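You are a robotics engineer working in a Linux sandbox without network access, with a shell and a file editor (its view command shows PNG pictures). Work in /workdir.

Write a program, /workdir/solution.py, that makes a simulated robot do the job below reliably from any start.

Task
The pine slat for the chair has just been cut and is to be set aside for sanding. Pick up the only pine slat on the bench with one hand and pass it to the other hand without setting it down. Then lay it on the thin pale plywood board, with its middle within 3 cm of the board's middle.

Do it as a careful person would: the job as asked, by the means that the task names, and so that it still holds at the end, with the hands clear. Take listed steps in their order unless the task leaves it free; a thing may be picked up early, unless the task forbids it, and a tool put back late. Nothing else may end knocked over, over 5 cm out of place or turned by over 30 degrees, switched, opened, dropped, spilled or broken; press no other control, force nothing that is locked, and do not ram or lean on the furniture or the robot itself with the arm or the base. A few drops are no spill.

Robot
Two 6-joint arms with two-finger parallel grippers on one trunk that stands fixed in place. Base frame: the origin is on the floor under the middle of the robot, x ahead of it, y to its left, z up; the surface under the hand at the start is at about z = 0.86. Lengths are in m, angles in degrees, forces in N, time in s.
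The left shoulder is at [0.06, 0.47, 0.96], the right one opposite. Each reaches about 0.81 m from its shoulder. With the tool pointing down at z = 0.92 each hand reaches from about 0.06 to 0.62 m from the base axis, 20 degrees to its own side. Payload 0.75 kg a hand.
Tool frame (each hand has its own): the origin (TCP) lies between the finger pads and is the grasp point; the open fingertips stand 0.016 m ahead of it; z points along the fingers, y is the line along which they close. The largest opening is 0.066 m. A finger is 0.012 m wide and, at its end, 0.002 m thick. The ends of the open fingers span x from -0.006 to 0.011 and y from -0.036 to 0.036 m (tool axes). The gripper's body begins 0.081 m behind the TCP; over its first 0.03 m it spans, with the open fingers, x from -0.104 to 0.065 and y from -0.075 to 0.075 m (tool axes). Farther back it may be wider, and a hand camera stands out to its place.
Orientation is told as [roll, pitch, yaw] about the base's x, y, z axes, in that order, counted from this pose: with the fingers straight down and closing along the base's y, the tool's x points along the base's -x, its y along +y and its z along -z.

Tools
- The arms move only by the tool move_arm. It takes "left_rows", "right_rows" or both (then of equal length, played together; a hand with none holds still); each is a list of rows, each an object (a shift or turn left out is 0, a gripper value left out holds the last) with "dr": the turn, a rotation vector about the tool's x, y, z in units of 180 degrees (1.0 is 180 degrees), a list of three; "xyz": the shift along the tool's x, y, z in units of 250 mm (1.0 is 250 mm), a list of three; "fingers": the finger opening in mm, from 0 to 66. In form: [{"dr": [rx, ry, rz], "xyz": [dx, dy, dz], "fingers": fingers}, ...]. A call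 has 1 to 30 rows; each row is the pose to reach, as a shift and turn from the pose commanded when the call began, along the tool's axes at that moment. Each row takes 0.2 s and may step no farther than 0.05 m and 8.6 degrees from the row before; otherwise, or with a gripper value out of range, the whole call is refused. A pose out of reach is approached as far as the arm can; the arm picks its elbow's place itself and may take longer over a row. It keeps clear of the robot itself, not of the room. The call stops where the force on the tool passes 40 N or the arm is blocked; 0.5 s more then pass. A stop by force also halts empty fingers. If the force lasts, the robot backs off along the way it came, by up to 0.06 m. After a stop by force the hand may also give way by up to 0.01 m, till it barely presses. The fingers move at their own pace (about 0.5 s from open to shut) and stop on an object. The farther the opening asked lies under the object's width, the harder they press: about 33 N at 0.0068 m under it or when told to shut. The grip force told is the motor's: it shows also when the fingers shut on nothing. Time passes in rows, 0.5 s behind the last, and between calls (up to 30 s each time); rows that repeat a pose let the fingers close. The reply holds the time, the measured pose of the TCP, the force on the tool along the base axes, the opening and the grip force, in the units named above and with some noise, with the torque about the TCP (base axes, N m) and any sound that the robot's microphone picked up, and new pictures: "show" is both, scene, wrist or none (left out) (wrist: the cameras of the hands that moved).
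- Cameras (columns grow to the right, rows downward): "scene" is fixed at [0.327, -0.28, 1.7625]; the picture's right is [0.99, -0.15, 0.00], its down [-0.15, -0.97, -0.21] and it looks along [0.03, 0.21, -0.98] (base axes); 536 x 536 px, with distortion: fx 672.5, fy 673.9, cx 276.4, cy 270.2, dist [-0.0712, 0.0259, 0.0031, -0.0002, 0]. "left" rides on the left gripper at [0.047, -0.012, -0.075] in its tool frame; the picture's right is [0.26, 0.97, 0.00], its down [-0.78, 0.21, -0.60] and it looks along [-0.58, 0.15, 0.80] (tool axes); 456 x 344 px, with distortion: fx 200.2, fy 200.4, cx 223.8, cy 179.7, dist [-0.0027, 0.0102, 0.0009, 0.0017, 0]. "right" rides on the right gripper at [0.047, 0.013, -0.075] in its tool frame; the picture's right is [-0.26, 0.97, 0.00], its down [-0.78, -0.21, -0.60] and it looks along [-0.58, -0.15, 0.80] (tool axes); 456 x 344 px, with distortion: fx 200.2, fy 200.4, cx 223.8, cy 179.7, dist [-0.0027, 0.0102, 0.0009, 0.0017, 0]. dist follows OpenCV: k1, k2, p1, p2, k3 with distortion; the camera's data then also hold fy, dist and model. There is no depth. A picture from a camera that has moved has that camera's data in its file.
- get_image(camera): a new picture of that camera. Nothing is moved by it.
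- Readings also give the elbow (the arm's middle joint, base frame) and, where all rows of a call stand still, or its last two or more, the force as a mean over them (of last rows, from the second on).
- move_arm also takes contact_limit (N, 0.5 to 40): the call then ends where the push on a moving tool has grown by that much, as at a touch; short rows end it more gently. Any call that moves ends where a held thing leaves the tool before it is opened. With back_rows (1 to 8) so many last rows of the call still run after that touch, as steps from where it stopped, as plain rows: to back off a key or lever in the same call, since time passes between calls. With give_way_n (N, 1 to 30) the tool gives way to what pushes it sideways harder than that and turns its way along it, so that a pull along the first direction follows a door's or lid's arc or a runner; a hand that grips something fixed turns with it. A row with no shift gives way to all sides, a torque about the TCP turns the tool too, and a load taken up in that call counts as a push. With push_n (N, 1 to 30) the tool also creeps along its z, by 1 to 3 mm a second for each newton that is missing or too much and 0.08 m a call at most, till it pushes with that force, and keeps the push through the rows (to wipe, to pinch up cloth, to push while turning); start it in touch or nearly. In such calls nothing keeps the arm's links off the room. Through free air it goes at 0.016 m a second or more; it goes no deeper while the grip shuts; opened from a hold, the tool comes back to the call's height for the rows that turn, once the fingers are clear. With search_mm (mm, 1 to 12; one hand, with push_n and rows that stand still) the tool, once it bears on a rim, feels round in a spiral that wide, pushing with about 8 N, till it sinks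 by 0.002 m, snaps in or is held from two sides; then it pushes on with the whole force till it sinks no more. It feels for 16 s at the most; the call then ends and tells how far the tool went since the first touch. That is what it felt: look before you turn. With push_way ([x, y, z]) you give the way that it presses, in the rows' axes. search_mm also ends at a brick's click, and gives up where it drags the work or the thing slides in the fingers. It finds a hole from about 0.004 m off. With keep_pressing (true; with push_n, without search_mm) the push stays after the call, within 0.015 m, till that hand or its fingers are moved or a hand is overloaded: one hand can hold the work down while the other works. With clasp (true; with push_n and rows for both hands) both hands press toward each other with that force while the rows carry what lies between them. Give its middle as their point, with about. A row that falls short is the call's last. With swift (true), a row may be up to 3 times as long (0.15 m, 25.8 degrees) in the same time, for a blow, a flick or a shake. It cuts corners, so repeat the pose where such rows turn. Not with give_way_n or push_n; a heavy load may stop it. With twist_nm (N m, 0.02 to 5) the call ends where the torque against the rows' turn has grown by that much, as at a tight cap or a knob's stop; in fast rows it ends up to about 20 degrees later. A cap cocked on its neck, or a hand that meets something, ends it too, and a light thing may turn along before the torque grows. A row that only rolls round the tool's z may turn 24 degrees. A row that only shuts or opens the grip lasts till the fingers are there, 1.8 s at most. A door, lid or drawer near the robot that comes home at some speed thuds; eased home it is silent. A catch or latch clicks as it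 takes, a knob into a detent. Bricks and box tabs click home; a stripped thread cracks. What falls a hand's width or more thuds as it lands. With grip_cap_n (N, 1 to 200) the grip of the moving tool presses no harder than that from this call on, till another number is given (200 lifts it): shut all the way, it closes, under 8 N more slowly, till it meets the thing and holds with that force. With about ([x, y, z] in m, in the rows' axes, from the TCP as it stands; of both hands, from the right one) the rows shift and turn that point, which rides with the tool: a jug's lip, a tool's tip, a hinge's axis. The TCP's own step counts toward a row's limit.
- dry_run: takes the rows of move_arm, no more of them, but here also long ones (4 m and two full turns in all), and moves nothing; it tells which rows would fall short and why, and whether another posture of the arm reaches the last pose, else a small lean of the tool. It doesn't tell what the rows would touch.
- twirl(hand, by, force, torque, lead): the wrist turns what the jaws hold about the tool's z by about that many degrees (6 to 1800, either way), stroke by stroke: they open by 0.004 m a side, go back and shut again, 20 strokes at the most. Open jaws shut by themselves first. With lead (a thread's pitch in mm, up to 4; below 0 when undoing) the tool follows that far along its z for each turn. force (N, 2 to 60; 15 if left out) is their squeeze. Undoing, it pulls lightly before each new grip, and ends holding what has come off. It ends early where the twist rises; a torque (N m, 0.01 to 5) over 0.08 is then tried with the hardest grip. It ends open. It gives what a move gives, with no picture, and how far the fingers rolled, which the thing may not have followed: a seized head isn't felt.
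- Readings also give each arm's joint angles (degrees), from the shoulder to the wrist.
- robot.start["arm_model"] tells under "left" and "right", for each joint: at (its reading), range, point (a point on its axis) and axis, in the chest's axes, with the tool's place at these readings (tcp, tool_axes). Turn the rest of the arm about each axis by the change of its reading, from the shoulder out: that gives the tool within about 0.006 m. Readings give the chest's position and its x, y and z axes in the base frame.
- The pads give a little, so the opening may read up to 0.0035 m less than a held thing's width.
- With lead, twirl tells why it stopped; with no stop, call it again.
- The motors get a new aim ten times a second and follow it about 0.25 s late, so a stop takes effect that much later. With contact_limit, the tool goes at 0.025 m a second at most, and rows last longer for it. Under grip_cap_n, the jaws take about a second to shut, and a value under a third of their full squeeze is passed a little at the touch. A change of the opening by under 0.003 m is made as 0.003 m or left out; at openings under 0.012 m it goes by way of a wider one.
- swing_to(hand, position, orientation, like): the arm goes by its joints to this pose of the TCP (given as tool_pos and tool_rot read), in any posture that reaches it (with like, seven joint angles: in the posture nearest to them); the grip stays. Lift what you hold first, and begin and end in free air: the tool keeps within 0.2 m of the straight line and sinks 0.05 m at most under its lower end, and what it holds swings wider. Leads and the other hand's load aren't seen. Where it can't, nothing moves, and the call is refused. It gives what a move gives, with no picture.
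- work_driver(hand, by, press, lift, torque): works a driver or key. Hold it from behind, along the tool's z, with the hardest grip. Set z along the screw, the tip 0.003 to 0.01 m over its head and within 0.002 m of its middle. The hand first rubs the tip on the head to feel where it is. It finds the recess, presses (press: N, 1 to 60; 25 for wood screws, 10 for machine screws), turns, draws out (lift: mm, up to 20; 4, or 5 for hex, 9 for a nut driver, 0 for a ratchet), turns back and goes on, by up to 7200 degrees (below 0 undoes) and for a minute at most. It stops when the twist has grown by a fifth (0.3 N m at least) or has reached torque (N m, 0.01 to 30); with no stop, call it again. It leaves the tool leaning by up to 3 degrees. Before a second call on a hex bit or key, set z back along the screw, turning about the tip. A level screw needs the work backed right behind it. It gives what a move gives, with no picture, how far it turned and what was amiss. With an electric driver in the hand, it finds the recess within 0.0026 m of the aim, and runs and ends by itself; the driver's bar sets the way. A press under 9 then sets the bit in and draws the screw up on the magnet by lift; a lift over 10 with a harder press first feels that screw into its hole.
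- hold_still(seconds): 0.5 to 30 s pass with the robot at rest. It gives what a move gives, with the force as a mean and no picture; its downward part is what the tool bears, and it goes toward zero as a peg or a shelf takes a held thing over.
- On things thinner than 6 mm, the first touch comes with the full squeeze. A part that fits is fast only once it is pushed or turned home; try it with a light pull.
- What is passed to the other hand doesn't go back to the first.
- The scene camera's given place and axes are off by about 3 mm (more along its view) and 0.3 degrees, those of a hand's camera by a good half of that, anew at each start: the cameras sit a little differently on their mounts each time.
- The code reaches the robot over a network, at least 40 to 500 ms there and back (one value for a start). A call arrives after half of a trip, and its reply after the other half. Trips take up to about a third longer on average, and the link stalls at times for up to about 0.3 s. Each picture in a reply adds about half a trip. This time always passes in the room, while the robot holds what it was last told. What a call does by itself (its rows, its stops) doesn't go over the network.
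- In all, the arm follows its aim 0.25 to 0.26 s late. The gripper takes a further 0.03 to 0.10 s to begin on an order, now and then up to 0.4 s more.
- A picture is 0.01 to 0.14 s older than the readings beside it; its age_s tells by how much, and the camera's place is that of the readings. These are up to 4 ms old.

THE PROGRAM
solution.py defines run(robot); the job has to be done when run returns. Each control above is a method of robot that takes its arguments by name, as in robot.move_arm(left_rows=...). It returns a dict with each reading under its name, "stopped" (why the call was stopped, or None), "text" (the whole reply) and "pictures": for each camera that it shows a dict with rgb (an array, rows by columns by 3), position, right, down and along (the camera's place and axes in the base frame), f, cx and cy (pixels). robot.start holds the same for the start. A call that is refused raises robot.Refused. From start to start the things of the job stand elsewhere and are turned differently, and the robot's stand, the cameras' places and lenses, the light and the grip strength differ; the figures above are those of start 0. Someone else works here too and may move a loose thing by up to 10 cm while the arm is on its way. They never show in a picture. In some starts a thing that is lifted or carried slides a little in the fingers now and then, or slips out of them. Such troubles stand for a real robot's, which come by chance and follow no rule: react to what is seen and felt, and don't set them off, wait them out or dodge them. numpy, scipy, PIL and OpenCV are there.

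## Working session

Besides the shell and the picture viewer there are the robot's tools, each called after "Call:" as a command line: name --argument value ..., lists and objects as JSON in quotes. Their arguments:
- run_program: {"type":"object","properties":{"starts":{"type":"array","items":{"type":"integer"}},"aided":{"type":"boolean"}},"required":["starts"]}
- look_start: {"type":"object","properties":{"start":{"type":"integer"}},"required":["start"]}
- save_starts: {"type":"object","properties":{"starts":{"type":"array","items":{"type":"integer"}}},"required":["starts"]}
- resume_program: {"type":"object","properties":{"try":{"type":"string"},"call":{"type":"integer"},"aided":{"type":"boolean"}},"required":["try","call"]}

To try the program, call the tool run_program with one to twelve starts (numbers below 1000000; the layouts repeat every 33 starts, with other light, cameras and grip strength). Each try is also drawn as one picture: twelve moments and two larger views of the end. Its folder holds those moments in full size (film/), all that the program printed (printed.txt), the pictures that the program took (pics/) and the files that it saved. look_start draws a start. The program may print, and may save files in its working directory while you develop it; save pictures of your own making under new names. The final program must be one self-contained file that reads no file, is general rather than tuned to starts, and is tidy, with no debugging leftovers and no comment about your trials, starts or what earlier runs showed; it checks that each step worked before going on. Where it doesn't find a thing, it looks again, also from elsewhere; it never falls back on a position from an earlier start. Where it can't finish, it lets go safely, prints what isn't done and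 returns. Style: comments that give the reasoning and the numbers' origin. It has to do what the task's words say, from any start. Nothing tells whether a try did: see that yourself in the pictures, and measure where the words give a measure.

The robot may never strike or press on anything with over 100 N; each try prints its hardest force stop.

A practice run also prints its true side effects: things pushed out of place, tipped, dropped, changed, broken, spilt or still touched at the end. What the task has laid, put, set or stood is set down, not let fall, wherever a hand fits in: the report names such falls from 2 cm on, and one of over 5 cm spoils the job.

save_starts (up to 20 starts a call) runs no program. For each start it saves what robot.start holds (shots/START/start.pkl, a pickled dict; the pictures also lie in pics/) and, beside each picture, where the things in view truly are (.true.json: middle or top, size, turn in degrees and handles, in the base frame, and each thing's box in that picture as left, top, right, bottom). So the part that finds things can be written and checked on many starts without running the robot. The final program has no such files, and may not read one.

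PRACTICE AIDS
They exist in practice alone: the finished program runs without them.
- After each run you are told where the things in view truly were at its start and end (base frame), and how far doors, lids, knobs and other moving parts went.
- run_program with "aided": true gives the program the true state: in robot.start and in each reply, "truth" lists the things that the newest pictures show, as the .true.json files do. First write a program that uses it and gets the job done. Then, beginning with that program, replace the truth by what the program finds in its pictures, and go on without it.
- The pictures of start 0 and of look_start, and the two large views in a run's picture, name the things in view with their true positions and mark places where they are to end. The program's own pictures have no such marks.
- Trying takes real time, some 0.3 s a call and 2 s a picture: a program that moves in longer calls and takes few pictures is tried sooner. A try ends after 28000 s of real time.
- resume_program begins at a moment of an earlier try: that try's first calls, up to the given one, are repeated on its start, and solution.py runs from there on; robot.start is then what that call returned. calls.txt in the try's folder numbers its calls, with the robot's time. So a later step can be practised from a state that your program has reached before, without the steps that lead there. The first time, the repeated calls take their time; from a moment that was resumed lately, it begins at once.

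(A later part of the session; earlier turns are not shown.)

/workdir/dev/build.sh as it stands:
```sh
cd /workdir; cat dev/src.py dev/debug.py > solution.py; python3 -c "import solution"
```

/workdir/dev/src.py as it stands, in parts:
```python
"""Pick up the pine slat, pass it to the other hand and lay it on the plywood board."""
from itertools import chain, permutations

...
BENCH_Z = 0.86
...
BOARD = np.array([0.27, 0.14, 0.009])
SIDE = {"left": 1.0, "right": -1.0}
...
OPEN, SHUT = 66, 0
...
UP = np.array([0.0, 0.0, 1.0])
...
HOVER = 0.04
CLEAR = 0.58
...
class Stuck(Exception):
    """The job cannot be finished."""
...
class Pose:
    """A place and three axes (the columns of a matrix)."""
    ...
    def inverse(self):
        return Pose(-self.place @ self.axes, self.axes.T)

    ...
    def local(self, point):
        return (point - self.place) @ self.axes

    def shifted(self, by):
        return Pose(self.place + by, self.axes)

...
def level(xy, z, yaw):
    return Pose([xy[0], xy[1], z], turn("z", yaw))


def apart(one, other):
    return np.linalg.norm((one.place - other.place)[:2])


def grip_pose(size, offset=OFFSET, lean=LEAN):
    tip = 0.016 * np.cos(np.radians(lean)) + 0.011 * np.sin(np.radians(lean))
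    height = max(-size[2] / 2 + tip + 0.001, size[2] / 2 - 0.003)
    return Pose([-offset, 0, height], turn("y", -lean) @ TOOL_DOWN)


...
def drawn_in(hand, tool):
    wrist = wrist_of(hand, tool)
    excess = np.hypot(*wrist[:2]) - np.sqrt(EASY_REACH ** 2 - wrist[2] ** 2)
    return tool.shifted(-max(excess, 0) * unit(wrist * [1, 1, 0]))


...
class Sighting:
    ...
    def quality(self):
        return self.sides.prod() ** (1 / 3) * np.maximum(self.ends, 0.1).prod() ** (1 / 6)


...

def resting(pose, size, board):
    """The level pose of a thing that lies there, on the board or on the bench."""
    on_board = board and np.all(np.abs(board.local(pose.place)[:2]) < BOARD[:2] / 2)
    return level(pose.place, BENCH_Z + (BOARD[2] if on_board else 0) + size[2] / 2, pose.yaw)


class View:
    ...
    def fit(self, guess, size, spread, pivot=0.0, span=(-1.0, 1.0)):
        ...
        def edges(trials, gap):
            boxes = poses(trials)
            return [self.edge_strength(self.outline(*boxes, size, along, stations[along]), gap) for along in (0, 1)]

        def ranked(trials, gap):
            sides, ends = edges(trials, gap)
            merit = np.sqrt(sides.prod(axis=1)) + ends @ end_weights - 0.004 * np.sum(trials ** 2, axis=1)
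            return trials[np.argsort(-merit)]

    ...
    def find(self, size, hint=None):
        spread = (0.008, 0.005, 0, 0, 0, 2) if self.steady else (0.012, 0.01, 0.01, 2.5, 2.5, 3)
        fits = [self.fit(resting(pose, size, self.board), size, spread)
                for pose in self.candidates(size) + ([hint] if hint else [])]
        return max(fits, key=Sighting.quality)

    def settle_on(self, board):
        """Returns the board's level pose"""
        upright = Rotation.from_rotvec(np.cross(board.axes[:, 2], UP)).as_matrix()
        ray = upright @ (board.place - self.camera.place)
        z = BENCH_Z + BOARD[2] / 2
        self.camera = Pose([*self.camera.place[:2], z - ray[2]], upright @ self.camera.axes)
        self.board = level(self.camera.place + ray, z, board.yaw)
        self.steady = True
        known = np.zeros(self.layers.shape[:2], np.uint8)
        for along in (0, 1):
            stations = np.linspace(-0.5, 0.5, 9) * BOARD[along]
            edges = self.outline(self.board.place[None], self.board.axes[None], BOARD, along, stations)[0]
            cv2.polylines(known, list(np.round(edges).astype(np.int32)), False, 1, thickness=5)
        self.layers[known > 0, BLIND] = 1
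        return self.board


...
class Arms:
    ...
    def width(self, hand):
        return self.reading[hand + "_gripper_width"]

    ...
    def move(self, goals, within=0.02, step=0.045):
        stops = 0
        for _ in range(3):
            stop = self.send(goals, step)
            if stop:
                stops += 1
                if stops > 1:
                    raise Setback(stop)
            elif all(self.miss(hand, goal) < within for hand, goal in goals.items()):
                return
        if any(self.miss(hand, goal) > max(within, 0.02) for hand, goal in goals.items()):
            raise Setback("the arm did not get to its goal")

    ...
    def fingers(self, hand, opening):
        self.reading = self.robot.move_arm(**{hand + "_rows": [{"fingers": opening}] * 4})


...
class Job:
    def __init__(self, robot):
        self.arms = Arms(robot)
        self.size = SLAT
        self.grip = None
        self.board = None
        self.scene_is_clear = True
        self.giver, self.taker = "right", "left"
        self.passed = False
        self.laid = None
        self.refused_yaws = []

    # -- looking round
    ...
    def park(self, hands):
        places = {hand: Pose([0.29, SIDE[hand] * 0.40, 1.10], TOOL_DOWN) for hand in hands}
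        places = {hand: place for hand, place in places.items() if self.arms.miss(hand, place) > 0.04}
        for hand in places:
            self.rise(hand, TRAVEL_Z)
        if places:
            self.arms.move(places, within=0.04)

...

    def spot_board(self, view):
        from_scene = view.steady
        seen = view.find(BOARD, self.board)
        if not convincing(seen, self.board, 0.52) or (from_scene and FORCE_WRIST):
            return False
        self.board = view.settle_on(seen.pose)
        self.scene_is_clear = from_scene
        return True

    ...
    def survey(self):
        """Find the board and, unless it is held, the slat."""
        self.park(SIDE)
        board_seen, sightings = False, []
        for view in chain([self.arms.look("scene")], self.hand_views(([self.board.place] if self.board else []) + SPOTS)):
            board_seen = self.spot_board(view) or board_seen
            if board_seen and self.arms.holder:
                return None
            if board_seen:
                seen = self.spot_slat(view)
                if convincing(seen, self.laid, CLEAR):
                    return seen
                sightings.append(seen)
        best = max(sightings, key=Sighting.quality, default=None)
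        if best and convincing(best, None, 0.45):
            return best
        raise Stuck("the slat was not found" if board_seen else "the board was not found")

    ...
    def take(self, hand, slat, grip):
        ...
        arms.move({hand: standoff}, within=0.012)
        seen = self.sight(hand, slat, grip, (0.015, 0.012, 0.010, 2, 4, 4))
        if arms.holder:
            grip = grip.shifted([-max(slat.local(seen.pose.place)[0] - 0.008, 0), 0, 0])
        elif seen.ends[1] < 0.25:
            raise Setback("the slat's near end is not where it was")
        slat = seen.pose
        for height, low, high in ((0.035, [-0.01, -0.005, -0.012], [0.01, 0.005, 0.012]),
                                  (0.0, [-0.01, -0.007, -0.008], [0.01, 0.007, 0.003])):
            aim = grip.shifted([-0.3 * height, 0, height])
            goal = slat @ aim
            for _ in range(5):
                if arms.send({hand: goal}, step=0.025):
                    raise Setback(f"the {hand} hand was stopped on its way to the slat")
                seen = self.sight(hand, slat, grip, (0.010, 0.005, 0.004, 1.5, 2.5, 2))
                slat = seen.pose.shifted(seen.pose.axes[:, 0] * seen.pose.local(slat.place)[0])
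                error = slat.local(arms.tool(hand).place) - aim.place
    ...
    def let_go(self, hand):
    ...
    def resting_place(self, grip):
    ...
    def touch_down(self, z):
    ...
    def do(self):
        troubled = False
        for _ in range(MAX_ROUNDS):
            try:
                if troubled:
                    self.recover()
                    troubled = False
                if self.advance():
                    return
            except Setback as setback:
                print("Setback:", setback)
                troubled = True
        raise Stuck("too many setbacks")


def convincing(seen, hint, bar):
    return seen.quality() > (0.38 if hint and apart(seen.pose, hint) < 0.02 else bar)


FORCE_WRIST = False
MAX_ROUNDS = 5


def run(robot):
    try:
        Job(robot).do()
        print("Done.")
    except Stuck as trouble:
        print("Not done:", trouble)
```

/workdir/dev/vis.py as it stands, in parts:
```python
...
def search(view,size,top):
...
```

View /workdir/dev/w.png

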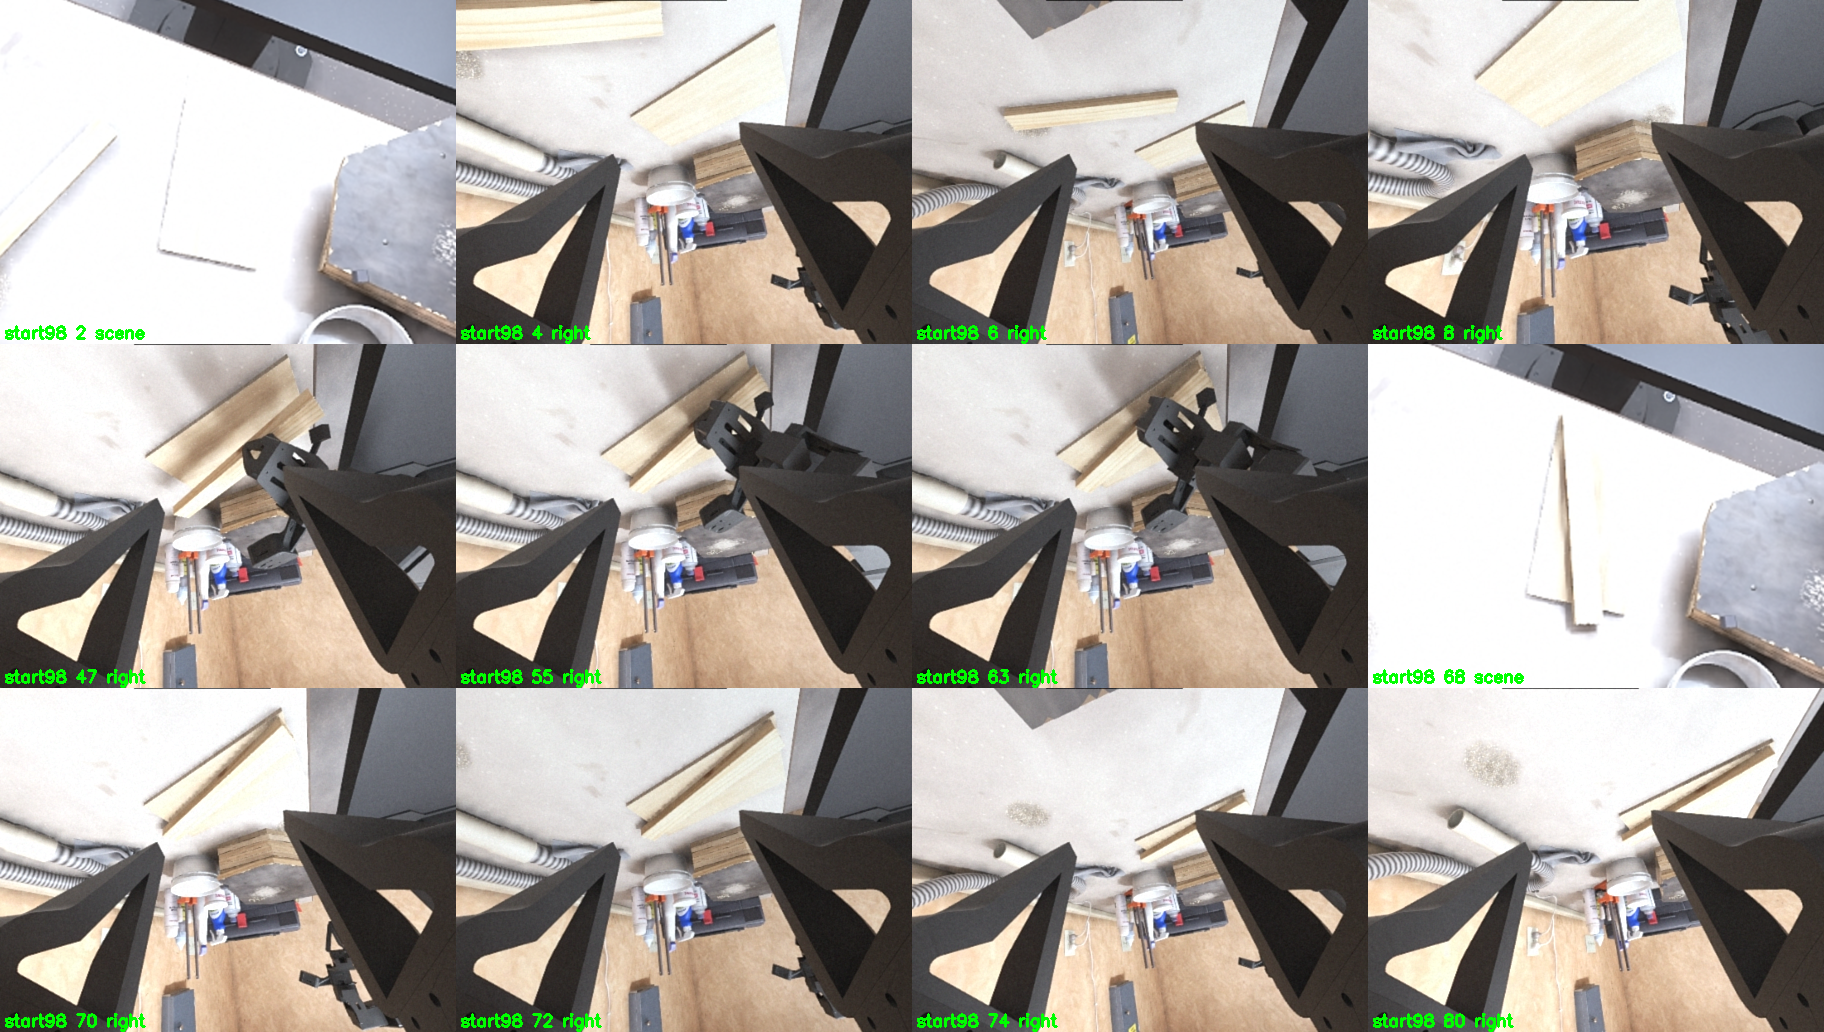

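```bash
cd /workdir && cat > dev/pk.py <<'E'
import sys,glob,re
lo=int(sys.argv[1])
for run in sorted(glob.glob('runs/*')):
    if int(run.split('/')[1].split('_')[0])<lo: continue
    try: tr=open(run+'/trace.txt').read().splitlines()
    except: continue
    for i,l in enumerate(tr):
        if 'fingers<take' in l:
            a,b=tr[i-2],tr[i-1]
            if 'take<pick' not in a and 'take<hand' not in a: continue
            pos=re.findall(r'\[([^\]]*)\]',a); tcp=re.search(r'tcp\[([^\]]*)\] \[([^\]]*)\]',b); c=re.findall(r'\[([^\]]*)\]',l)
            print(run[5:],'pick' if 'pick' in a else 'pass','z',pos[0].split()[2],'Fz',pos[2].split()[2],'vis',tcp.group(1),'|',tcp.group(2),'-> z',c[0].split()[2],'F',c[2], re.search(r'w[\d.]+',l).group(0), l[l.find(' S['):][:36])
E
python3 dev/pk.py 7 | cut -c1-200; python3 - <<'E'
import sys; sys.path.insert(0,'dev')
import pickle,numpy as np
from scipy.spatial.transform import Rotation as R
log=pickle.load(open('runs/011_start98/log.pkl','rb'))
for e in log:
    if e[0]=='find' and e[2][1]>0.1: print(e[1],(e[4][0]*1000).round(),R.from_matrix(e[4][1]).as_euler('ZYX',degrees=True).round(1))
log=pickle.load(open('runs/011_start42/log.pkl','rb'))
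for e in log:
    if e[0]=='find' and e[2][1]>0.1: print(e[1],(e[4][0]*1000).round(),R.from_matrix(e[4][1]).as_euler('ZYX',degrees=True).round(1))
E
```

```text
010_start13 pick z 877.4 Fz 11. vis -65.2   0.7  13.7 |   0.5 -30.1   0.  -> z 877.3 F -6.8 -6.2  8.1 w37.3  S[0.536, -0.11, 0.87] y-22.0 t0
010_start13 pass z 973. Fz -2.5 vis -76.2   1.3  11.7 |   0.1 -29.6   0.5 -> z 972.5 F -10.7  10.3  -0.1 w38.0  S[0.431, -0.073, 0.965] y91.0 t3
010_start21 pick z 884.3 Fz 3. vis -67.7   0.2  14.  |   0.1 -29.8  -0.3 -> z 884.3 F -6.4 -5.1  1.8 w37.2  S[0.527, -0.226, 0.874] y-22.0 t2
010_start21 pass z 959.1 Fz 4. vis -68.5   2.8  13.7 |  -1.2 -29.1   0.4 -> z 956.2 F  7.6 -8.3  7.9 w37.6  S[0.399, -0.111, 0.958] y86.0 t6
010_start42 pick z 880.8 Fz 3.1 vis -54.4   0.9  14.  |  -0.2 -29.5   0.5 -> z 880.6 F -4.  -1.5  3.7 w37.2  S[0.479, -0.206, 0.87] y-22.0 t0
010_start42 pass z 978. Fz -7.9 vis -98.    1.6  10.5 |   0.6 -28.5  -0.1 -> z 976.7 F -14.   16.7  -0.8 w38.8  S[0.414, -0.096, 0.972] y90.0 t5
010_start84 pick z 876.6 Fz 7. vis -69.3   1.8  11.8 |   0.4 -29.5   0.1 -> z 876. F -4.6 -3.5  5.  w37.1  S[0.545, -0.096, 0.87] y-22.0 t0
010_start84 pass z 976. Fz 4.7 vis -63.6   2.1  14.1 |   1.  -31.5  -0.4 -> z 974.9 F -10.9   8.2   0.5 w39.1  S[0.47, -0.024, 0.962] y90.0 t4
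011_start16 pick z 879.6 Fz 7.6 vis -69.5  -0.2  12.6 |  -0.1 -29.7   0.7 -> z 879.3 F  -9.2 -12.4   6.4 w37.2  S[0.468, -0.106, 0.87] y-21.0 t0
011_start16 pass z 970.6 Fz 6.8 vis -91.6  -1.3   9.6 |  -0.1 -29.5  -0.  -> z 968.4 F -5.9  5.7  0.4 w37.2  S[0.439, -0.054, 0.957] y91.0 t5
011_start26 pick z 872.5 Fz 7.4 vis -75.7   5.2  11.3 |   1.2 -29.8  -2.2 -> z 872.2 F 1.4 1.2 6.  w37.3  S[0.602, -0.211, 0.873] y-23.0 t1
011_start26 pass z 956.4 Fz 6.3 vis -88.5   2.   10.  |   0.4 -28.6  -0.1 -> z 953.4 F  4.3 -2.7  5.3 w37.7  S[0.445, -0.036, 0.947] y95.0 t8
011_start30 pick z 881.1 Fz 1.9 vis -71.2  -0.1  11.1 |  -0.2 -34.8   0.1 -> z 882.2 F -17.8 -14.    0.8 w37.2  S[0.694, -0.2, 0.871] y-22.0 t0
011_start30 pass z 977.8 Fz -4.7 vis -68.9   1.    8.8 |   0.5 -31.4  -0.7 -> z 978.1 F -14.6  17.3  -0.1 w37.4  S[0.415, -0.082, 0.975] y94.0 t2
011_start42 pick z 880.3 Fz 25.3 vis -67.5   2.1  13.4 |  -1.2 -30.7   1.9 -> z 880.5 F 0.  0.9 0.2 w56.8  S[0.479, -0.208, 0.87] y-21.0 t0 ST
011_start42 pick z 880.2 Fz 15.4 vis -70.6   2.   13.3 |  -0.7 -30.6   1.2 -> z 880.1 F -5.  -5.9 -1.9 w54.8  S[0.481, -0.206, 0.87] y-20.0 t0 ST
011_start42 pick z 880.1 Fz 11. vis -66.3  -2.2  12.9 |   0.4 -30.4  -0.3 -> z 879.8 F -0.6  1.3  9.3 w37.2  S[0.482, -0.208, 0.87] y-18.0 t0
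011_start42 pass z 976.2 Fz -5.3 vis -95.8  -0.3   9.7 |   0.  -29.2  -0.6 -> z 976. F -5.3  7.7  0.8 w38.2  S[0.412, -0.094, 0.971] y92.0 t4
011_start91 pick z 879.9 Fz 5.3 vis -67.2  -0.3  11.  |   0.2 -29.1  -0.1 -> z 878.9 F 1.2 3.1 5.3 w37.4  S[0.47, -0.166, 0.87] y-22.0 t0
011_start91 pass z 971.9 Fz -1.9 vis -77.3   2.8  11.6 |   0.5 -30.3  -0.6 -> z 971.5 F -12.9  16.5  -0.5 w38.1  S[0.402, -0.099, 0.962] y91.0 t1
011_start98 pick z 878.3 Fz 7.2 vis -67.    4.6  11.1 |   0.5 -30.1  -0.5 -> z 878.2 F 3.1 4.  7.1 w37.4  S[0.58, -0.197, 0.876] y-22.0 t3
011_start98 pass z 978.6 Fz 5.6 vis -82.3   2.   11.1 |  -0.3 -29.7   0.1 -> z 974.8 F  7.4 -6.2  6.7 w37.6  S[0.419, -0.084, 0.959] y90.0 t4
2 [ 639. -282.  864.] [-22.1   0.    0. ]
4 [438.  41. 870.] [ 9.5 -0.6  1.2]
6 [ 622. -176.  854.] [-35.8 -10.1 -24.6]
8 [438.  43. 870.] [11.3  2.6 -1.4]
10 [457.  55. 864.] [12.   0.6  0.3]
12 [442.  43. 869.] [10.7  0.3  0.6]
47 [435.  42. 870.] [10.6 -1.2 -1. ]
55 [444.  48. 864.] [ 7.4 -0.7  1.6]
63 [437.  43. 869.] [ 9.  -0.9  0.9]
68 [422.  90. 864.] [-0.6  0.   0. ]
70 [435.  41. 871.] [ 9.5 -0.3  1. ]
72 [438.  41. 871.] [ 7.5 -1.4  0.9]
74 [446.  41. 871.] [ 9.  -0.5  1.5]
76 [483.  49. 869.] [10.8  2.7  1.5]
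78 [458.  40. 860.] [ 8.5 -1.8 -5.9]
80 [445.  20. 865.] [ -4.6 -11.  -15.3]
4 [623. 192. 864.] [36.9  0.   0. ]
6 [450. -11. 851.] [15.4  3.1 -1.9]
8 [450.  -3. 851.] [14.3  1.2 -1.7]
31 [622. 191. 864.] [36.2  0.   0. ]
33 [451. -13. 851.] [15.1  3.  -2.1]
35 [449.  -5. 848.] [15.1  2.5 -3.1]
37 [448.   2. 850.] [15.6  1.6 -1.4]
56 [620. 191. 864.] [35.3  0.   0. ]
58 [451.  -9. 851.] [16.4  4.2 -4.1]
60 [449.  -4. 847.] [15.5  3.  -2.9]
62 [448.   2. 849.] [15.5  1.8 -0.9]
93 [450. -12. 850.] [16.1  3.8 -2.5]
99 [439. -18. 854.] [11.4 -1.5 -3.1]
106 [451. -11. 846.] [12.6  2.6 -3.1]
114 [452. -16. 870.] [14.8  6.3  8.1]
```

```bash
cd /workdir && python3 - <<'E'
s=open('dev/src.py').read()
def rep(a,b,n=1):
    global s
    assert s.count(a)==n,(a,s.count(a))
    s=s.replace(a,b)
rep('''        def ranked(trials, gap):
            sides, ends = edges(trials, gap)
''','''        def ranked(trials, gap):
            trials = np.clip(trials, -4, 4)
            sides, ends = edges(trials, gap)
''')
rep('''        upright = Rotation.from_rotvec(np.cross(board.axes[:, 2], UP)).as_matrix()
        ray = upright @ (board.place - self.camera.place)
        z = BENCH_Z + BOARD[2] / 2
        self.camera = Pose([*self.camera.place[:2], z - ray[2]], upright @ self.camera.axes)
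        self.board = level(self.camera.place + ray, z, board.yaw)
''','''        self.board = resting(board, BOARD, None)
        self.camera = self.board @ board.inverse() @ self.camera
''')
rep('''        self.reading = self.robot.move_arm(**{hand + "_rows": [{"fingers": opening}] * 4})
''','''        for _ in range(3):
            self.reading = self.robot.move_arm(**{hand + "_rows": [{"fingers": opening}] * 4})
            if not self.reading["stopped"]:
                return
''')
rep('''        for _ in range(3):
            if arms.width(hand) < 0.063:
                arms.fingers(hand, OPEN)
''','''        for _ in range(2):
            if arms.width(hand) < 0.063:
                arms.fingers(hand, OPEN)
''')
rep("[0.01, 0.007, 0.003]","[0.01, 0.007, 0.005]")
rep('''    def spot_board(self, view):
        from_scene = view.steady
        seen = view.find(BOARD, self.board)
        if not convincing(seen, self.board, 0.52) or (from_scene and FORCE_WRIST):
            return False
''','''    def spot_board(self, view, anywhere=True):
        from_scene = view.steady
        seen = view.find(BOARD, self.board)
        shift = apart(seen.pose, self.board) if self.board else np.inf
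        if seen.quality() < (0.38 if shift < 0.02 else 0.52) or (shift > 0.04 and not anywhere) or (from_scene and FORCE_WRIST):
            return False
''')
rep('''            board_seen = self.spot_board(view) or board_seen
''','''            board_seen = self.spot_board(view, anywhere=not board_seen) or board_seen
''')
rep('''                if convincing(seen, self.laid, CLEAR):
                    return seen
''','''                faint = self.grip and over(view.board, seen.pose)
                if seen.quality() > (0.3 if faint else CLEAR):
                    return seen
''')
rep('''        if best and convincing(best, None, 0.45):''','''        if best and best.quality() > 0.45:''')
rep('''def resting(pose, size, board):
    """The level pose of a thing that lies there, on the board or on the bench."""
    on_board = board and np.all(np.abs(board.local(pose.place)[:2]) < BOARD[:2] / 2)
    return level(pose.place, BENCH_Z + (BOARD[2] if on_board else 0) + size[2] / 2, pose.yaw)
''','''def over(board, pose):
    return board is not None and np.all(np.abs(board.local(pose.place)[:2]) < BOARD[:2] / 2)


def resting(pose, size, board):
    """The level pose of a thing that lies there, on the board or on the bench."""
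    return level(pose.place, BENCH_Z + (BOARD[2] if over(board, pose) else 0) + size[2] / 2, pose.yaw)
''')
rep('''def convincing(seen, hint, bar):
    return seen.quality() > (0.38 if hint and apart(seen.pose, hint) < 0.02 else bar)


FORCE_WRIST = False
MAX_ROUNDS = 5
''','''FORCE_WRIST = False
MAX_ROUNDS = 6
''')
rep('''            except Setback as setback:
                print("Setback:", setback)
                troubled = True
        raise Stuck("too many setbacks")
''','''            except self.troubles as setback:
                print("Setback:", setback)
                troubled = True
        raise Stuck("too many setbacks")

    def give_up(self):
        hand = self.arms.holder
        if hand:
            flat = grip_pose(self.size, -self.grip.place[0])
            tool = (self.resting_place(flat) if self.passed else self.origin) @ flat
            with suppress(*self.troubles):
                self.arms.move({hand: drawn_in(hand, tool.shifted(0.1 * UP))}, step=0.03)
                self.arms.move({hand: tool.shifted(HOVER * UP)}, step=0.03)
            with suppress(*self.troubles):
                self.touch_down(tool.place[2])
        for hand in SIDE:
            with suppress(*self.troubles):
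                self.let_go(hand)
                self.park([hand])
''')
rep('''        self.arms = Arms(robot)
''','''        self.arms = Arms(robot)
        self.troubles = Setback, robot.Refused
        self.origin = None
''')
rep('''        self.laid = None
        tool = self.arms.tool(hand)
''','''        self.origin, self.laid = slat, None
        tool = self.arms.tool(hand)
''')
rep('''    try:
        Job(robot).do()
        print("Done.")
    except Stuck as trouble:
        print("Not done:", trouble)
''','''    job = Job(robot)
    try:
        job.do()
        print("Done.")
    except Stuck as trouble:
        job.give_up()
        print("Not done:", trouble)
''')
rep("from itertools import","from contextlib import suppress\nfrom itertools import")
open('dev/src.py','w').write(s)
E
sh dev/build.sh
```

```text
(no output)
```

Call:
run_program --starts '[42,100,101,102,103,104,105,106,107,108]' --aided true

```text
start 42: the program ran to its end; ended at 135 s after 53 calls; force stops 0; side effects: none; picture: runs/012_start42/film.png
truly, at the start (base frame, m): rough cut pine slat middle [0.478, -0.208, 0.87], turned -22.0 degrees; plywood shim middle [0.455, -0.005, 0.864], turned 107.0 degrees; spare clamp pad middle [0.525, 0.188, 0.974], turned -65.0 degrees; white pail middle [0.63, 0.228, 0.903], turned -90.0 degrees; filler tub lid middle [0.632, 0.365, 0.972], turned -60.0 degrees; wood filler tub middle [0.632, 0.365, 0.917], turned -60.0 degrees; steel lacing needle middle [0.629, -0.618, 0.863], turned 90.0 degrees; bar clamp middle [0.737, 0.371, 1.029], turned 39.0 degrees; bar clamp jaw middle [0.729, 0.365, 0.934], slid to -0.0006 (shut -0.016, open 0.227); bar clamp middle [0.757, 0.347, 1.027], turned 35.0 degrees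; bar clamp jaw middle [0.748, 0.341, 0.928], slid to -0.0006 (shut -0.01, open 0.23); grey shop rag middle [0.748, 0.034, 0.874], its own corners [[0.674, 0.096, 0.88], [0.727, 0.035, 0.861], [0.785, -0.052, 0.861], [0.824, 0.068, 0.872]], 40% lying open; bar clamp screw handle middle [0.763, 0.393, 0.983], turned to 0.0 degrees (shut -180.0, open 1440.0)
truly, at the end (base frame, m): rough cut pine slat middle [0.451, -0.001, 0.879], turned -164.0 degrees; plywood shim middle [0.452, 0.001, 0.864], turned 105.0 degrees; spare clamp pad middle [0.525, 0.188, 0.974], turned -65.0 degrees; filler tub lid middle [0.632, 0.365, 0.972], turned -60.0 degrees; wood filler tub middle [0.632, 0.365, 0.917], turned -60.0 degrees; white pail middle [0.63, 0.228, 0.903], turned -90.0 degrees
truly, parts that move: bar clamp jaw slides from -16 (shut) to 227 (open) mm: -0.6 at the start, -0.6 to -0.6 on the way, -0.6 at the end; bar clamp jaw slides from -10 (shut) to 230 (open) mm: -0.6 at the start, -0.6 to -0.6 on the way, -0.6 at the end; bar clamp screw handle turns from -180 (shut) to 1440 (open) degrees: 0 at the start, 0 to 0 on the way, 0 at the end; toolbox latch turns from 0 (shut) to 100 (open) degrees: 0 at the start, 0 to 0 on the way, 0 at the end; toolbox handle turns from 0 (shut) to 90 (open) degrees: -0 at the start, -0 to -0 on the way, -0 at the end; toolbox lid turns from 0 (shut) to 105 (open) degrees: -0 at the start, -0 to -0 on the way, -0 at the end
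Done.

start 100: the program ran to its end; ended at 105 s after 53 calls; force stops 0; side effects: none; picture: runs/012_start100/film.png
truly, at the start (base frame, m): rough cut pine slat middle [0.434, -0.173, 0.87], turned -22.0 degrees; plywood shim middle [0.463, 0.053, 0.864], turned 104.0 degrees; spare clamp pad middle [0.475, 0.238, 0.974], turned -65.0 degrees; white pail middle [0.58, 0.278, 0.903], turned -90.0 degrees; filler tub lid middle [0.582, 0.415, 0.972], turned -60.0 degrees; wood filler tub middle [0.582, 0.415, 0.917], turned -60.0 degrees; alcohol bottle cap middle [0.56, 0.525, 1.014], turned -55.0 degrees; pine offcut middle [0.665, -0.85, 0.87], turned -70.0 degrees; lacing cord middle [0.701, -0.662, 0.863]; rubbing alcohol bottle middle [0.56, 0.525, 0.939], turned -55.0 degrees; bar clamp middle [0.687, 0.421, 1.029], turned 39.0 degrees; bar clamp jaw middle [0.679, 0.415, 0.934], slid to -0.0006 (shut -0.016, open 0.227); bar clamp middle [0.707, 0.397, 1.027], turned 35.0 degrees; bar clamp jaw middle [0.698, 0.391, 0.928], slid to -0.0006 (shut -0.01, open 0.23); grey shop rag middle [0.698, 0.084, 0.874], its own corners [[0.624, 0.146, 0.88], [0.677, 0.085, 0.861], [0.735, -0.002, 0.861], [0.774, 0.118, 0.872]], 40% lying open; pine offcut middle [0.675, -0.92, 0.87], turned -125.0 degrees
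truly, at the end (base frame, m): rough cut pine slat middle [0.465, 0.051, 0.879], turned -151.0 degrees; plywood shim middle [0.463, 0.054, 0.864], turned 104.0 degrees; spare clamp pad middle [0.475, 0.238, 0.974], turned -65.0 degrees; filler tub lid middle [0.582, 0.415, 0.972], turned -60.0 degrees; wood filler tub middle [0.582, 0.415, 0.917], turned -60.0 degrees; white pail middle [0.58, 0.278, 0.903], turned -90.0 degrees
truly, parts that move: bar clamp jaw slides from -16 (shut) to 227 (open) mm: -0.6 at the start, -0.6 to -0.6 on the way, -0.6 at the end; bar clamp jaw slides from -10 (shut) to 230 (open) mm: -0.6 at the start, -0.6 to -0.6 on the way, -0.6 at the end; bar clamp screw handle turns from -180 (shut) to 1440 (open) degrees: 0 at the start, 0 to 0 on the way, 0 at the end; toolbox latch turns from 0 (shut) to 100 (open) degrees: 0 at the start, 0 to 0 on the way, 0 at the end; toolbox handle turns from 0 (shut) to 90 (open) degrees: -0 at the start, -0 to -0 on the way, -0 at the end; blue spray bottle trigger turns from 0 (shut) to 22 (open) degrees: -0 at the start, -0 to -0 on the way, -0 at the end; bar clamp screw handle turns from -180 (shut) to 1440 (open) degrees: 0 at the start, 0 to 0 on the way, 0 at the end; bar clamp screw handle turns from -180 (shut) to 1440 (open) degrees: 0 at the start, 0 to 0 on the way, 0 at the end
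Done.

start 101: the program ran to its end; ended at 95 s after 45 calls; force stops 0; side effects: none; picture: runs/012_start101/film.png
truly, at the start (base frame, m): rough cut pine slat middle [0.684, -0.247, 0.87], turned -22.0 degrees; plywood shim middle [0.516, 0.033, 0.864], turned 96.0 degrees; spare clamp pad middle [0.575, 0.188, 0.974], turned -65.0 degrees; pine offcut middle [0.765, -0.9, 0.87], turned -70.0 degrees; lacing cord middle [0.801, -0.712, 0.863]; pine offcut middle [0.775, -0.97, 0.87], turned -125.0 degrees; filler tub lid middle [0.682, 0.365, 0.972], turned -60.0 degrees; white pail middle [0.68, 0.228, 0.903], turned -90.0 degrees
truly, at the end (base frame, m): rough cut pine slat middle [0.51, 0.02, 0.879], turned -168.0 degrees; plywood shim middle [0.516, 0.033, 0.864], turned 96.0 degrees; spare clamp pad middle [0.575, 0.188, 0.974], turned -65.0 degrees; alcohol bottle cap middle [0.66, 0.475, 1.014], turned -55.0 degrees; filler tub lid middle [0.682, 0.365, 0.972], turned -60.0 degrees; rubbing alcohol bottle middle [0.66, 0.475, 0.939], turned -55.0 degrees; wood filler tub middle [0.682, 0.365, 0.917], turned -60.0 degrees
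truly, parts that move: toolbox latch turns from 0 (shut) to 100 (open) degrees: 0 at the start, 0 to 0 on the way, 0 at the end; bar clamp jaw slides from -16 (shut) to 227 (open) mm: -0.6 at the start, -0.6 to -0.6 on the way, -0.6 at the end; bar clamp jaw slides from -10 (shut) to 230 (open) mm: -0.6 at the start, -0.6 to -0.6 on the way, -0.6 at the end
Done.

start 102: the program ran to its end; ended at 104 s after 45 calls; force stops 0; side effects: none; picture: runs/012_start102/film.png
truly, at the start (base frame, m): rough cut pine slat middle [0.529, -0.238, 0.87], turned -22.0 degrees; plywood shim middle [0.488, 0.039, 0.864], turned -91.0 degrees; spare clamp pad middle [0.525, 0.188, 0.974], turned -65.0 degrees; white pail middle [0.63, 0.228, 0.903], turned -90.0 degrees; pine offcut middle [0.715, -0.9, 0.87], turned -70.0 degrees; lacing cord middle [0.751, -0.712, 0.863]; filler tub lid middle [0.632, 0.365, 0.972], turned -60.0 degrees; pine offcut middle [0.725, -0.97, 0.87], turned -125.0 degrees; wood filler tub middle [0.632, 0.365, 0.917], turned -60.0 degrees
truly, at the end (base frame, m): rough cut pine slat middle [0.488, 0.035, 0.879], turned -163.0 degrees; plywood shim middle [0.488, 0.039, 0.864], turned -91.0 degrees; spare clamp pad middle [0.525, 0.188, 0.974], turned -65.0 degrees; white pail middle [0.63, 0.228, 0.903], turned -90.0 degrees
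truly, parts that move: toolbox latch turns from 0 (shut) to 100 (open) degrees: 0 at the start, 0 to 0 on the way, 0 at the end; toolbox handle turns from 0 (shut) to 90 (open) degrees: -0 at the start, -0 to -0 on the way, -0 at the end; toolbox lid turns from 0 (shut) to 105 (open) degrees: -0 at the start, -0 to -0 on the way, -0 at the end; bar clamp jaw slides from -16 (shut) to 227 (open) mm: -0.6 at the start, -0.6 to -0.6 on the way, -0.6 at the end; bar clamp jaw slides from -10 (shut) to 230 (open) mm: -0.6 at the start, -0.6 to -0.6 on the way, -0.6 at the end; bar clamp screw handle turns from -180 (shut) to 1440 (open) degrees: 0 at the start, 0 to 0 on the way, 0 at the end; bar clamp screw handle turns from -180 (shut) to 1440 (open) degrees: 0 at the start, 0 to 0 on the way, 0 at the end
Done.

start 103: the program crashed; ended at 237 s after 147 calls; force stops 0; side effects: held slat is still touched; picture: runs/012_start103/film.png
truly, at the start (base frame, m): rough cut pine slat middle [0.497, -0.22, 0.87], turned -22.0 degrees; plywood shim middle [0.517, -0.025, 0.864], turned -104.0 degrees; spare clamp pad middle [0.525, 0.138, 0.974], turned -65.0 degrees; white pail middle [0.63, 0.178, 0.903], turned -90.0 degrees; filler tub lid middle [0.632, 0.315, 0.972], turned -60.0 degrees; wood filler tub middle [0.632, 0.315, 0.917], turned -60.0 degrees
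truly, at the end (base frame, m): rough cut pine slat middle [0.43, -0.095, 0.971], turned 72.0 degrees; plywood shim middle [0.517, -0.025, 0.864], turned -104.0 degrees; spare clamp pad middle [0.525, 0.138, 0.974], turned -65.0 degrees; white pail middle [0.63, 0.178, 0.903], turned -90.0 degrees; grey shop rag middle [0.748, -0.016, 0.874], its own corners [[0.674, 0.046, 0.88], [0.727, -0.015, 0.861], [0.785, -0.102, 0.861], [0.824, 0.018, 0.872]], 40% lying open; vacuum nozzle middle [0.83, -0.205, 0.887], turned -90.0 degrees; bar clamp middle [0.757, 0.297, 1.027], turned 35.0 degrees; bar clamp jaw middle [0.748, 0.291, 0.928], slid to -0.0006 (shut -0.01, open 0.23)
truly, parts that move: toolbox latch turns from 0 (shut) to 100 (open) degrees: 0 at the start, 0 to 0 on the way, 0 at the end; toolbox lid turns from 0 (shut) to 105 (open) degrees: -0 at the start, -0 to -0 on the way, -0 at the end; toolbox handle turns from 0 (shut) to 90 (open) degrees: -0 at the start, -0 to -0 on the way, -0 at the end; blue spray bottle trigger turns from 0 (shut) to 22 (open) degrees: -0 at the start, -0 to -0 on the way, -0 at the end; bar clamp jaw slides from -16 (shut) to 227 (open) mm: -0.6 at the start, -0.6 to -0.6 on the way, -0.6 at the end; bar clamp jaw slides from -10 (shut) to 230 (open) mm: -0.6 at the start, -0.6 to -0.6 on the way, -0.6 at the end; bar clamp screw handle turns from -180 (shut) to 1440 (open) degrees: 0 at the start, 0 to 0 on the way, 0 at the end; bar clamp screw handle turns from -180 (shut) to 1440 (open) degrees: 0 at the start, 0 to 0 on the way, 0 at the end
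Traceback (most recent call last):
  File "solution.py", line 711, in run
    job.do()
    ~~~~~~^^
  File "solution.py", line 686, in do
    raise Stuck("too many setbacks")
<run_path>.Stuck: too many setbacks

During handling of the above exception, another exception occurred:

Traceback (most recent call last):
  File "solution.py", line 774, in run
    try: _run(_Rec(robot))
         ~~~~^^^^^^^^^^^^^
  File "solution.py", line 714, in run
    job.give_up()
    ~~~~~~~~~~~^^
  File "solution.py", line 697, in give_up
    self.touch_down(tool.place[2])
    ~~~~~~~~~~~~~~~^^^^^^^^^^^^^^^
  File "solution.py", line 608, in touch_down
    arms.nudge(hand, UP * min(z - arms.tool(hand).place[2], 0))
                                  ~~~~~~~~~^^^^^^
  File "solution.py", line 326, in tool
    angles = self.reading[hand + "_tool_rot"]
                          ~~~~~^~~~~~~~~~~~~
TypeError: unsupported operand type(s) for +: 'NoneType' and 'str'

start 104: the program ran to its end; ended at 97 s after 52 calls; force stops 0; side effects: none; picture: runs/012_start104/film.png
truly, at the start (base frame, m): rough cut pine slat middle [0.572, -0.22, 0.87], turned -22.0 degrees; plywood shim middle [0.506, 0.018, 0.864], turned -119.0 degrees; spare clamp pad middle [0.575, 0.238, 0.974], turned -65.0 degrees; steel lacing needle middle [0.679, -0.568, 0.863], turned 90.0 degrees; white pail middle [0.68, 0.278, 0.903], turned -90.0 degrees
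truly, at the end (base frame, m): rough cut pine slat middle [0.493, 0.022, 0.879], turned 163.0 degrees; plywood shim middle [0.506, 0.025, 0.864], turned -120.0 degrees; spare clamp pad middle [0.575, 0.238, 0.974], turned -65.0 degrees
Done.

start 105: the program ran to its end; ended at 107 s after 47 calls; force stops 0; side effects: none; picture: runs/012_start105/film.png
truly, at the start (base frame, m): rough cut pine slat middle [0.6, -0.153, 0.87], turned -22.0 degrees; plywood shim middle [0.461, 0.109, 0.864], turned 88.0 degrees; spare clamp pad middle [0.525, 0.237, 0.974], turned -65.0 degrees; steel lacing needle middle [0.629, -0.568, 0.863], turned 90.0 degrees; white pail middle [0.63, 0.278, 0.903], turned -90.0 degrees; filler tub lid middle [0.632, 0.415, 0.972], turned -60.0 degrees; wood filler tub middle [0.632, 0.415, 0.917], turned -60.0 degrees; lacing cord middle [0.751, -0.662, 0.863]; pine offcut middle [0.715, -0.85, 0.87], turned -70.0 degrees; rubbing alcohol bottle middle [0.61, 0.525, 0.939], turned -55.0 degrees; bar clamp middle [0.737, 0.421, 1.029], turned 39.0 degrees; bar clamp jaw middle [0.729, 0.414, 0.934], slid to -0.0006 (shut -0.016, open 0.227)
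truly, at the end (base frame, m): rough cut pine slat middle [0.444, 0.108, 0.879], turned -167.0 degrees; plywood shim middle [0.46, 0.112, 0.864], turned 87.0 degrees; spare clamp pad middle [0.525, 0.237, 0.974], turned -65.0 degrees; filler tub lid middle [0.632, 0.415, 0.972], turned -60.0 degrees; rubbing alcohol bottle middle [0.61, 0.525, 0.939], turned -55.0 degrees; wood filler tub middle [0.632, 0.415, 0.917], turned -60.0 degrees; white pail middle [0.63, 0.278, 0.903], turned -90.0 degrees
truly, parts that move: bar clamp jaw slides from -16 (shut) to 227 (open) mm: -0.6 at the start, -0.6 to -0.6 on the way, -0.6 at the end; toolbox latch turns from 0 (shut) to 100 (open) degrees: 0 at the start, 0 to 0 on the way, 0 at the end; bar clamp jaw slides from -10 (shut) to 230 (open) mm: -0.6 at the start, -0.6 to -0.6 on the way, -0.6 at the end; bar clamp screw handle turns from -180 (shut) to 1440 (open) degrees: 0 at the start, 0 to 0 on the way, 0 at the end; bar clamp screw handle turns from -180 (shut) to 1440 (open) degrees: 0 at the start, 0 to 0 on the way, 0 at the end; bar clamp screw handle turns from -180 (shut) to 1440 (open) degrees: 0 at the start, 0 to 0 on the way, 0 at the end; spindle slides from -2 (shut) to 13 (open) mm: 0 at the start, 0 to 0 on the way, 0 at the end; toolbox handle turns from 0 (shut) to 90 (open) degrees: -0 at the start, -0 to -0 on the way, -0 at the end
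Done.

start 106: the program ran to its end; ended at 101 s after 55 calls; force stops 0; side effects: none; picture: runs/012_start106/film.png
truly, at the start (base frame, m): rough cut pine slat middle [0.461, -0.144, 0.87], turned -22.0 degrees; plywood shim middle [0.465, 0.037, 0.864], turned -98.0 degrees; spare clamp pad middle [0.475, 0.188, 0.974], turned -65.0 degrees; white pail middle [0.58, 0.228, 0.903], turned -90.0 degrees; filler tub lid middle [0.582, 0.365, 0.972], turned -60.0 degrees; wood filler tub middle [0.582, 0.365, 0.917], turned -60.0 degrees; alcohol bottle cap middle [0.56, 0.475, 1.014], turned -55.0 degrees; rubbing alcohol bottle middle [0.56, 0.475, 0.939], turned -55.0 degrees; bar clamp middle [0.687, 0.371, 1.029], turned 39.0 degrees; bar clamp jaw middle [0.679, 0.365, 0.934], slid to -0.0006 (shut -0.016, open 0.227); bar clamp middle [0.707, 0.347, 1.027], turned 35.0 degrees; bar clamp jaw middle [0.698, 0.341, 0.928], slid to -0.0006 (shut -0.01, open 0.23); bar clamp screw handle middle [0.713, 0.393, 0.983], turned to 0.0 degrees (shut -180.0, open 1440.0); bar clamp screw handle middle [0.735, 0.366, 0.977], turned to 0.0 degrees (shut -180.0, open 1440.0); white spray bottle middle [0.686, 0.441, 0.994], turned -128.0 degrees; spindle middle [0.713, 0.393, 0.918], slid to 0.0 (shut -0.002, open 0.013)
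truly, at the end (base frame, m): rough cut pine slat middle [0.454, 0.042, 0.879], turned -179.0 degrees; plywood shim middle [0.464, 0.042, 0.864], turned -99.0 degrees; spare clamp pad middle [0.475, 0.188, 0.974], turned -65.0 degrees; white pail middle [0.58, 0.228, 0.903], turned -90.0 degrees; steel lacing needle middle [0.579, -0.618, 0.863], turned 90.0 degrees
truly, parts that move: bar clamp jaw slides from -16 (shut) to 227 (open) mm: -0.6 at the start, -0.6 to -0.6 on the way, -0.6 at the end; bar clamp jaw slides from -10 (shut) to 230 (open) mm: -0.6 at the start, -0.6 to -0.6 on the way, -0.6 at the end; bar clamp screw handle turns from -180 (shut) to 1440 (open) degrees: 0 at the start, 0 to 0 on the way, 0 at the end; bar clamp screw handle turns from -180 (shut) to 1440 (open) degrees: 0 at the start, 0 to 0 on the way, 0 at the end; spindle slides from -2 (shut) to 13 (open) mm: 0 at the start, 0 to 0 on the way, 0 at the end; bar clamp screw handle turns from -180 (shut) to 1440 (open) degrees: 0 at the start, 0 to 0 on the way, 0 at the end; toolbox latch turns from 0 (shut) to 100 (open) degrees: 0 at the start, 0 to 0 on the way, 0 at the end; toolbox handle turns from 0 (shut) to 90 (open) degrees: -0 at the start, -0 to -0 on the way, -0 at the end
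Done.

start 107: the program ran to its end; ended at 122 s after 48 calls; force stops 0; side effects: none; picture: runs/012_start107/film.png
truly, at the start (base frame, m): rough cut pine slat middle [0.549, -0.227, 0.87], turned -22.0 degrees; plywood shim middle [0.364, -0.014, 0.864], turned -79.0 degrees; spare clamp pad middle [0.475, 0.138, 0.974], turned -65.0 degrees; white pail middle [0.58, 0.178, 0.903], turned -90.0 degrees; filler tub lid middle [0.582, 0.315, 0.972], turned -60.0 degrees; steel lacing needle middle [0.579, -0.668, 0.863], turned 90.0 degrees; wood filler tub middle [0.582, 0.315, 0.917], turned -60.0 degrees; bar clamp middle [0.687, 0.321, 1.029], turned 39.0 degrees; bar clamp jaw middle [0.679, 0.315, 0.934], slid to -0.0006 (shut -0.016, open 0.227); bar clamp middle [0.707, 0.297, 1.027], turned 35.0 degrees; bar clamp jaw middle [0.698, 0.291, 0.928], slid to -0.0006 (shut -0.01, open 0.23); lacing cord middle [0.701, -0.762, 0.863]; grey shop rag middle [0.698, -0.016, 0.874], its own corners [[0.624, 0.046, 0.88], [0.677, -0.015, 0.861], [0.735, -0.102, 0.861], [0.774, 0.018, 0.872]], 40% lying open; bar clamp screw handle middle [0.713, 0.343, 0.983], turned to 0.0 degrees (shut -180.0, open 1440.0); pine offcut middle [0.665, -0.95, 0.87], turned -70.0 degrees
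truly, at the end (base frame, m): rough cut pine slat middle [0.367, -0.008, 0.879], turned -166.0 degrees; plywood shim middle [0.362, -0.005, 0.864], turned -81.0 degrees; spare clamp pad middle [0.475, 0.138, 0.974], turned -65.0 degrees; wood filler tub middle [0.582, 0.315, 0.917], turned -60.0 degrees; white pail middle [0.58, 0.178, 0.903], turned -90.0 degrees
truly, parts that move: bar clamp jaw slides from -16 (shut) to 227 (open) mm: -0.6 at the start, -0.6 to -0.6 on the way, -0.6 at the end; bar clamp jaw slides from -10 (shut) to 230 (open) mm: -0.6 at the start, -0.6 to -0.6 on the way, -0.6 at the end; bar clamp screw handle turns from -180 (shut) to 1440 (open) degrees: 0 at the start, 0 to 0 on the way, 0 at the end; toolbox latch turns from 0 (shut) to 100 (open) degrees: 0 at the start, 0 to 0 on the way, 0 at the end; toolbox handle turns from 0 (shut) to 90 (open) degrees: -0 at the start, -0 to -0 on the way, -0 at the end; toolbox lid turns from 0 (shut) to 105 (open) degrees: -0 at the start, -0 to -0 on the way, -0 at the end; blue spray bottle trigger turns from 0 (shut) to 22 (open) degrees: -0 at the start, -0 to -0 on the way, -0 at the end
Done.

start 108: the program ran to its end; ended at 98 s after 47 calls; force stops 0; side effects: none; picture: runs/012_start108/film.png
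truly, at the start (base frame, m): rough cut pine slat middle [0.478, -0.208, 0.87], turned -22.0 degrees; plywood shim middle [0.455, -0.005, 0.864], turned 107.0 degrees; spare clamp pad middle [0.525, 0.187, 0.974], turned -65.0 degrees; white pail middle [0.63, 0.228, 0.903], turned -90.0 degrees; filler tub lid middle [0.632, 0.365, 0.972], turned -60.0 degrees; wood filler tub middle [0.632, 0.365, 0.917], turned -60.0 degrees; grey shop rag middle [0.748, 0.034, 0.874], its own corners [[0.674, 0.095, 0.88], [0.727, 0.035, 0.861], [0.785, -0.052, 0.861], [0.824, 0.068, 0.872]], 40% lying open
truly, at the end (base frame, m): rough cut pine slat middle [0.455, -0.001, 0.879], turned -165.0 degrees; plywood shim middle [0.451, 0.003, 0.864], turned 105.0 degrees; spare clamp pad middle [0.525, 0.187, 0.974], turned -65.0 degrees; filler tub lid middle [0.632, 0.365, 0.972], turned -60.0 degrees; rubbing alcohol bottle middle [0.61, 0.475, 0.939], turned -55.0 degrees; wood filler tub middle [0.632, 0.365, 0.917], turned -60.0 degrees; white pail middle [0.63, 0.228, 0.903], turned -90.0 degrees
truly, parts that move: toolbox latch turns from 0 (shut) to 100 (open) degrees: 0 at the start, 0 to 0 on the way, 0 at the end; toolbox handle turns from 0 (shut) to 90 (open) degrees: -0 at the start, -0 to -0 on the way, -0 at the end; toolbox lid turns from 0 (shut) to 105 (open) degrees: -0 at the start, -0 to -0 on the way, -0 at the end
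Done.
```

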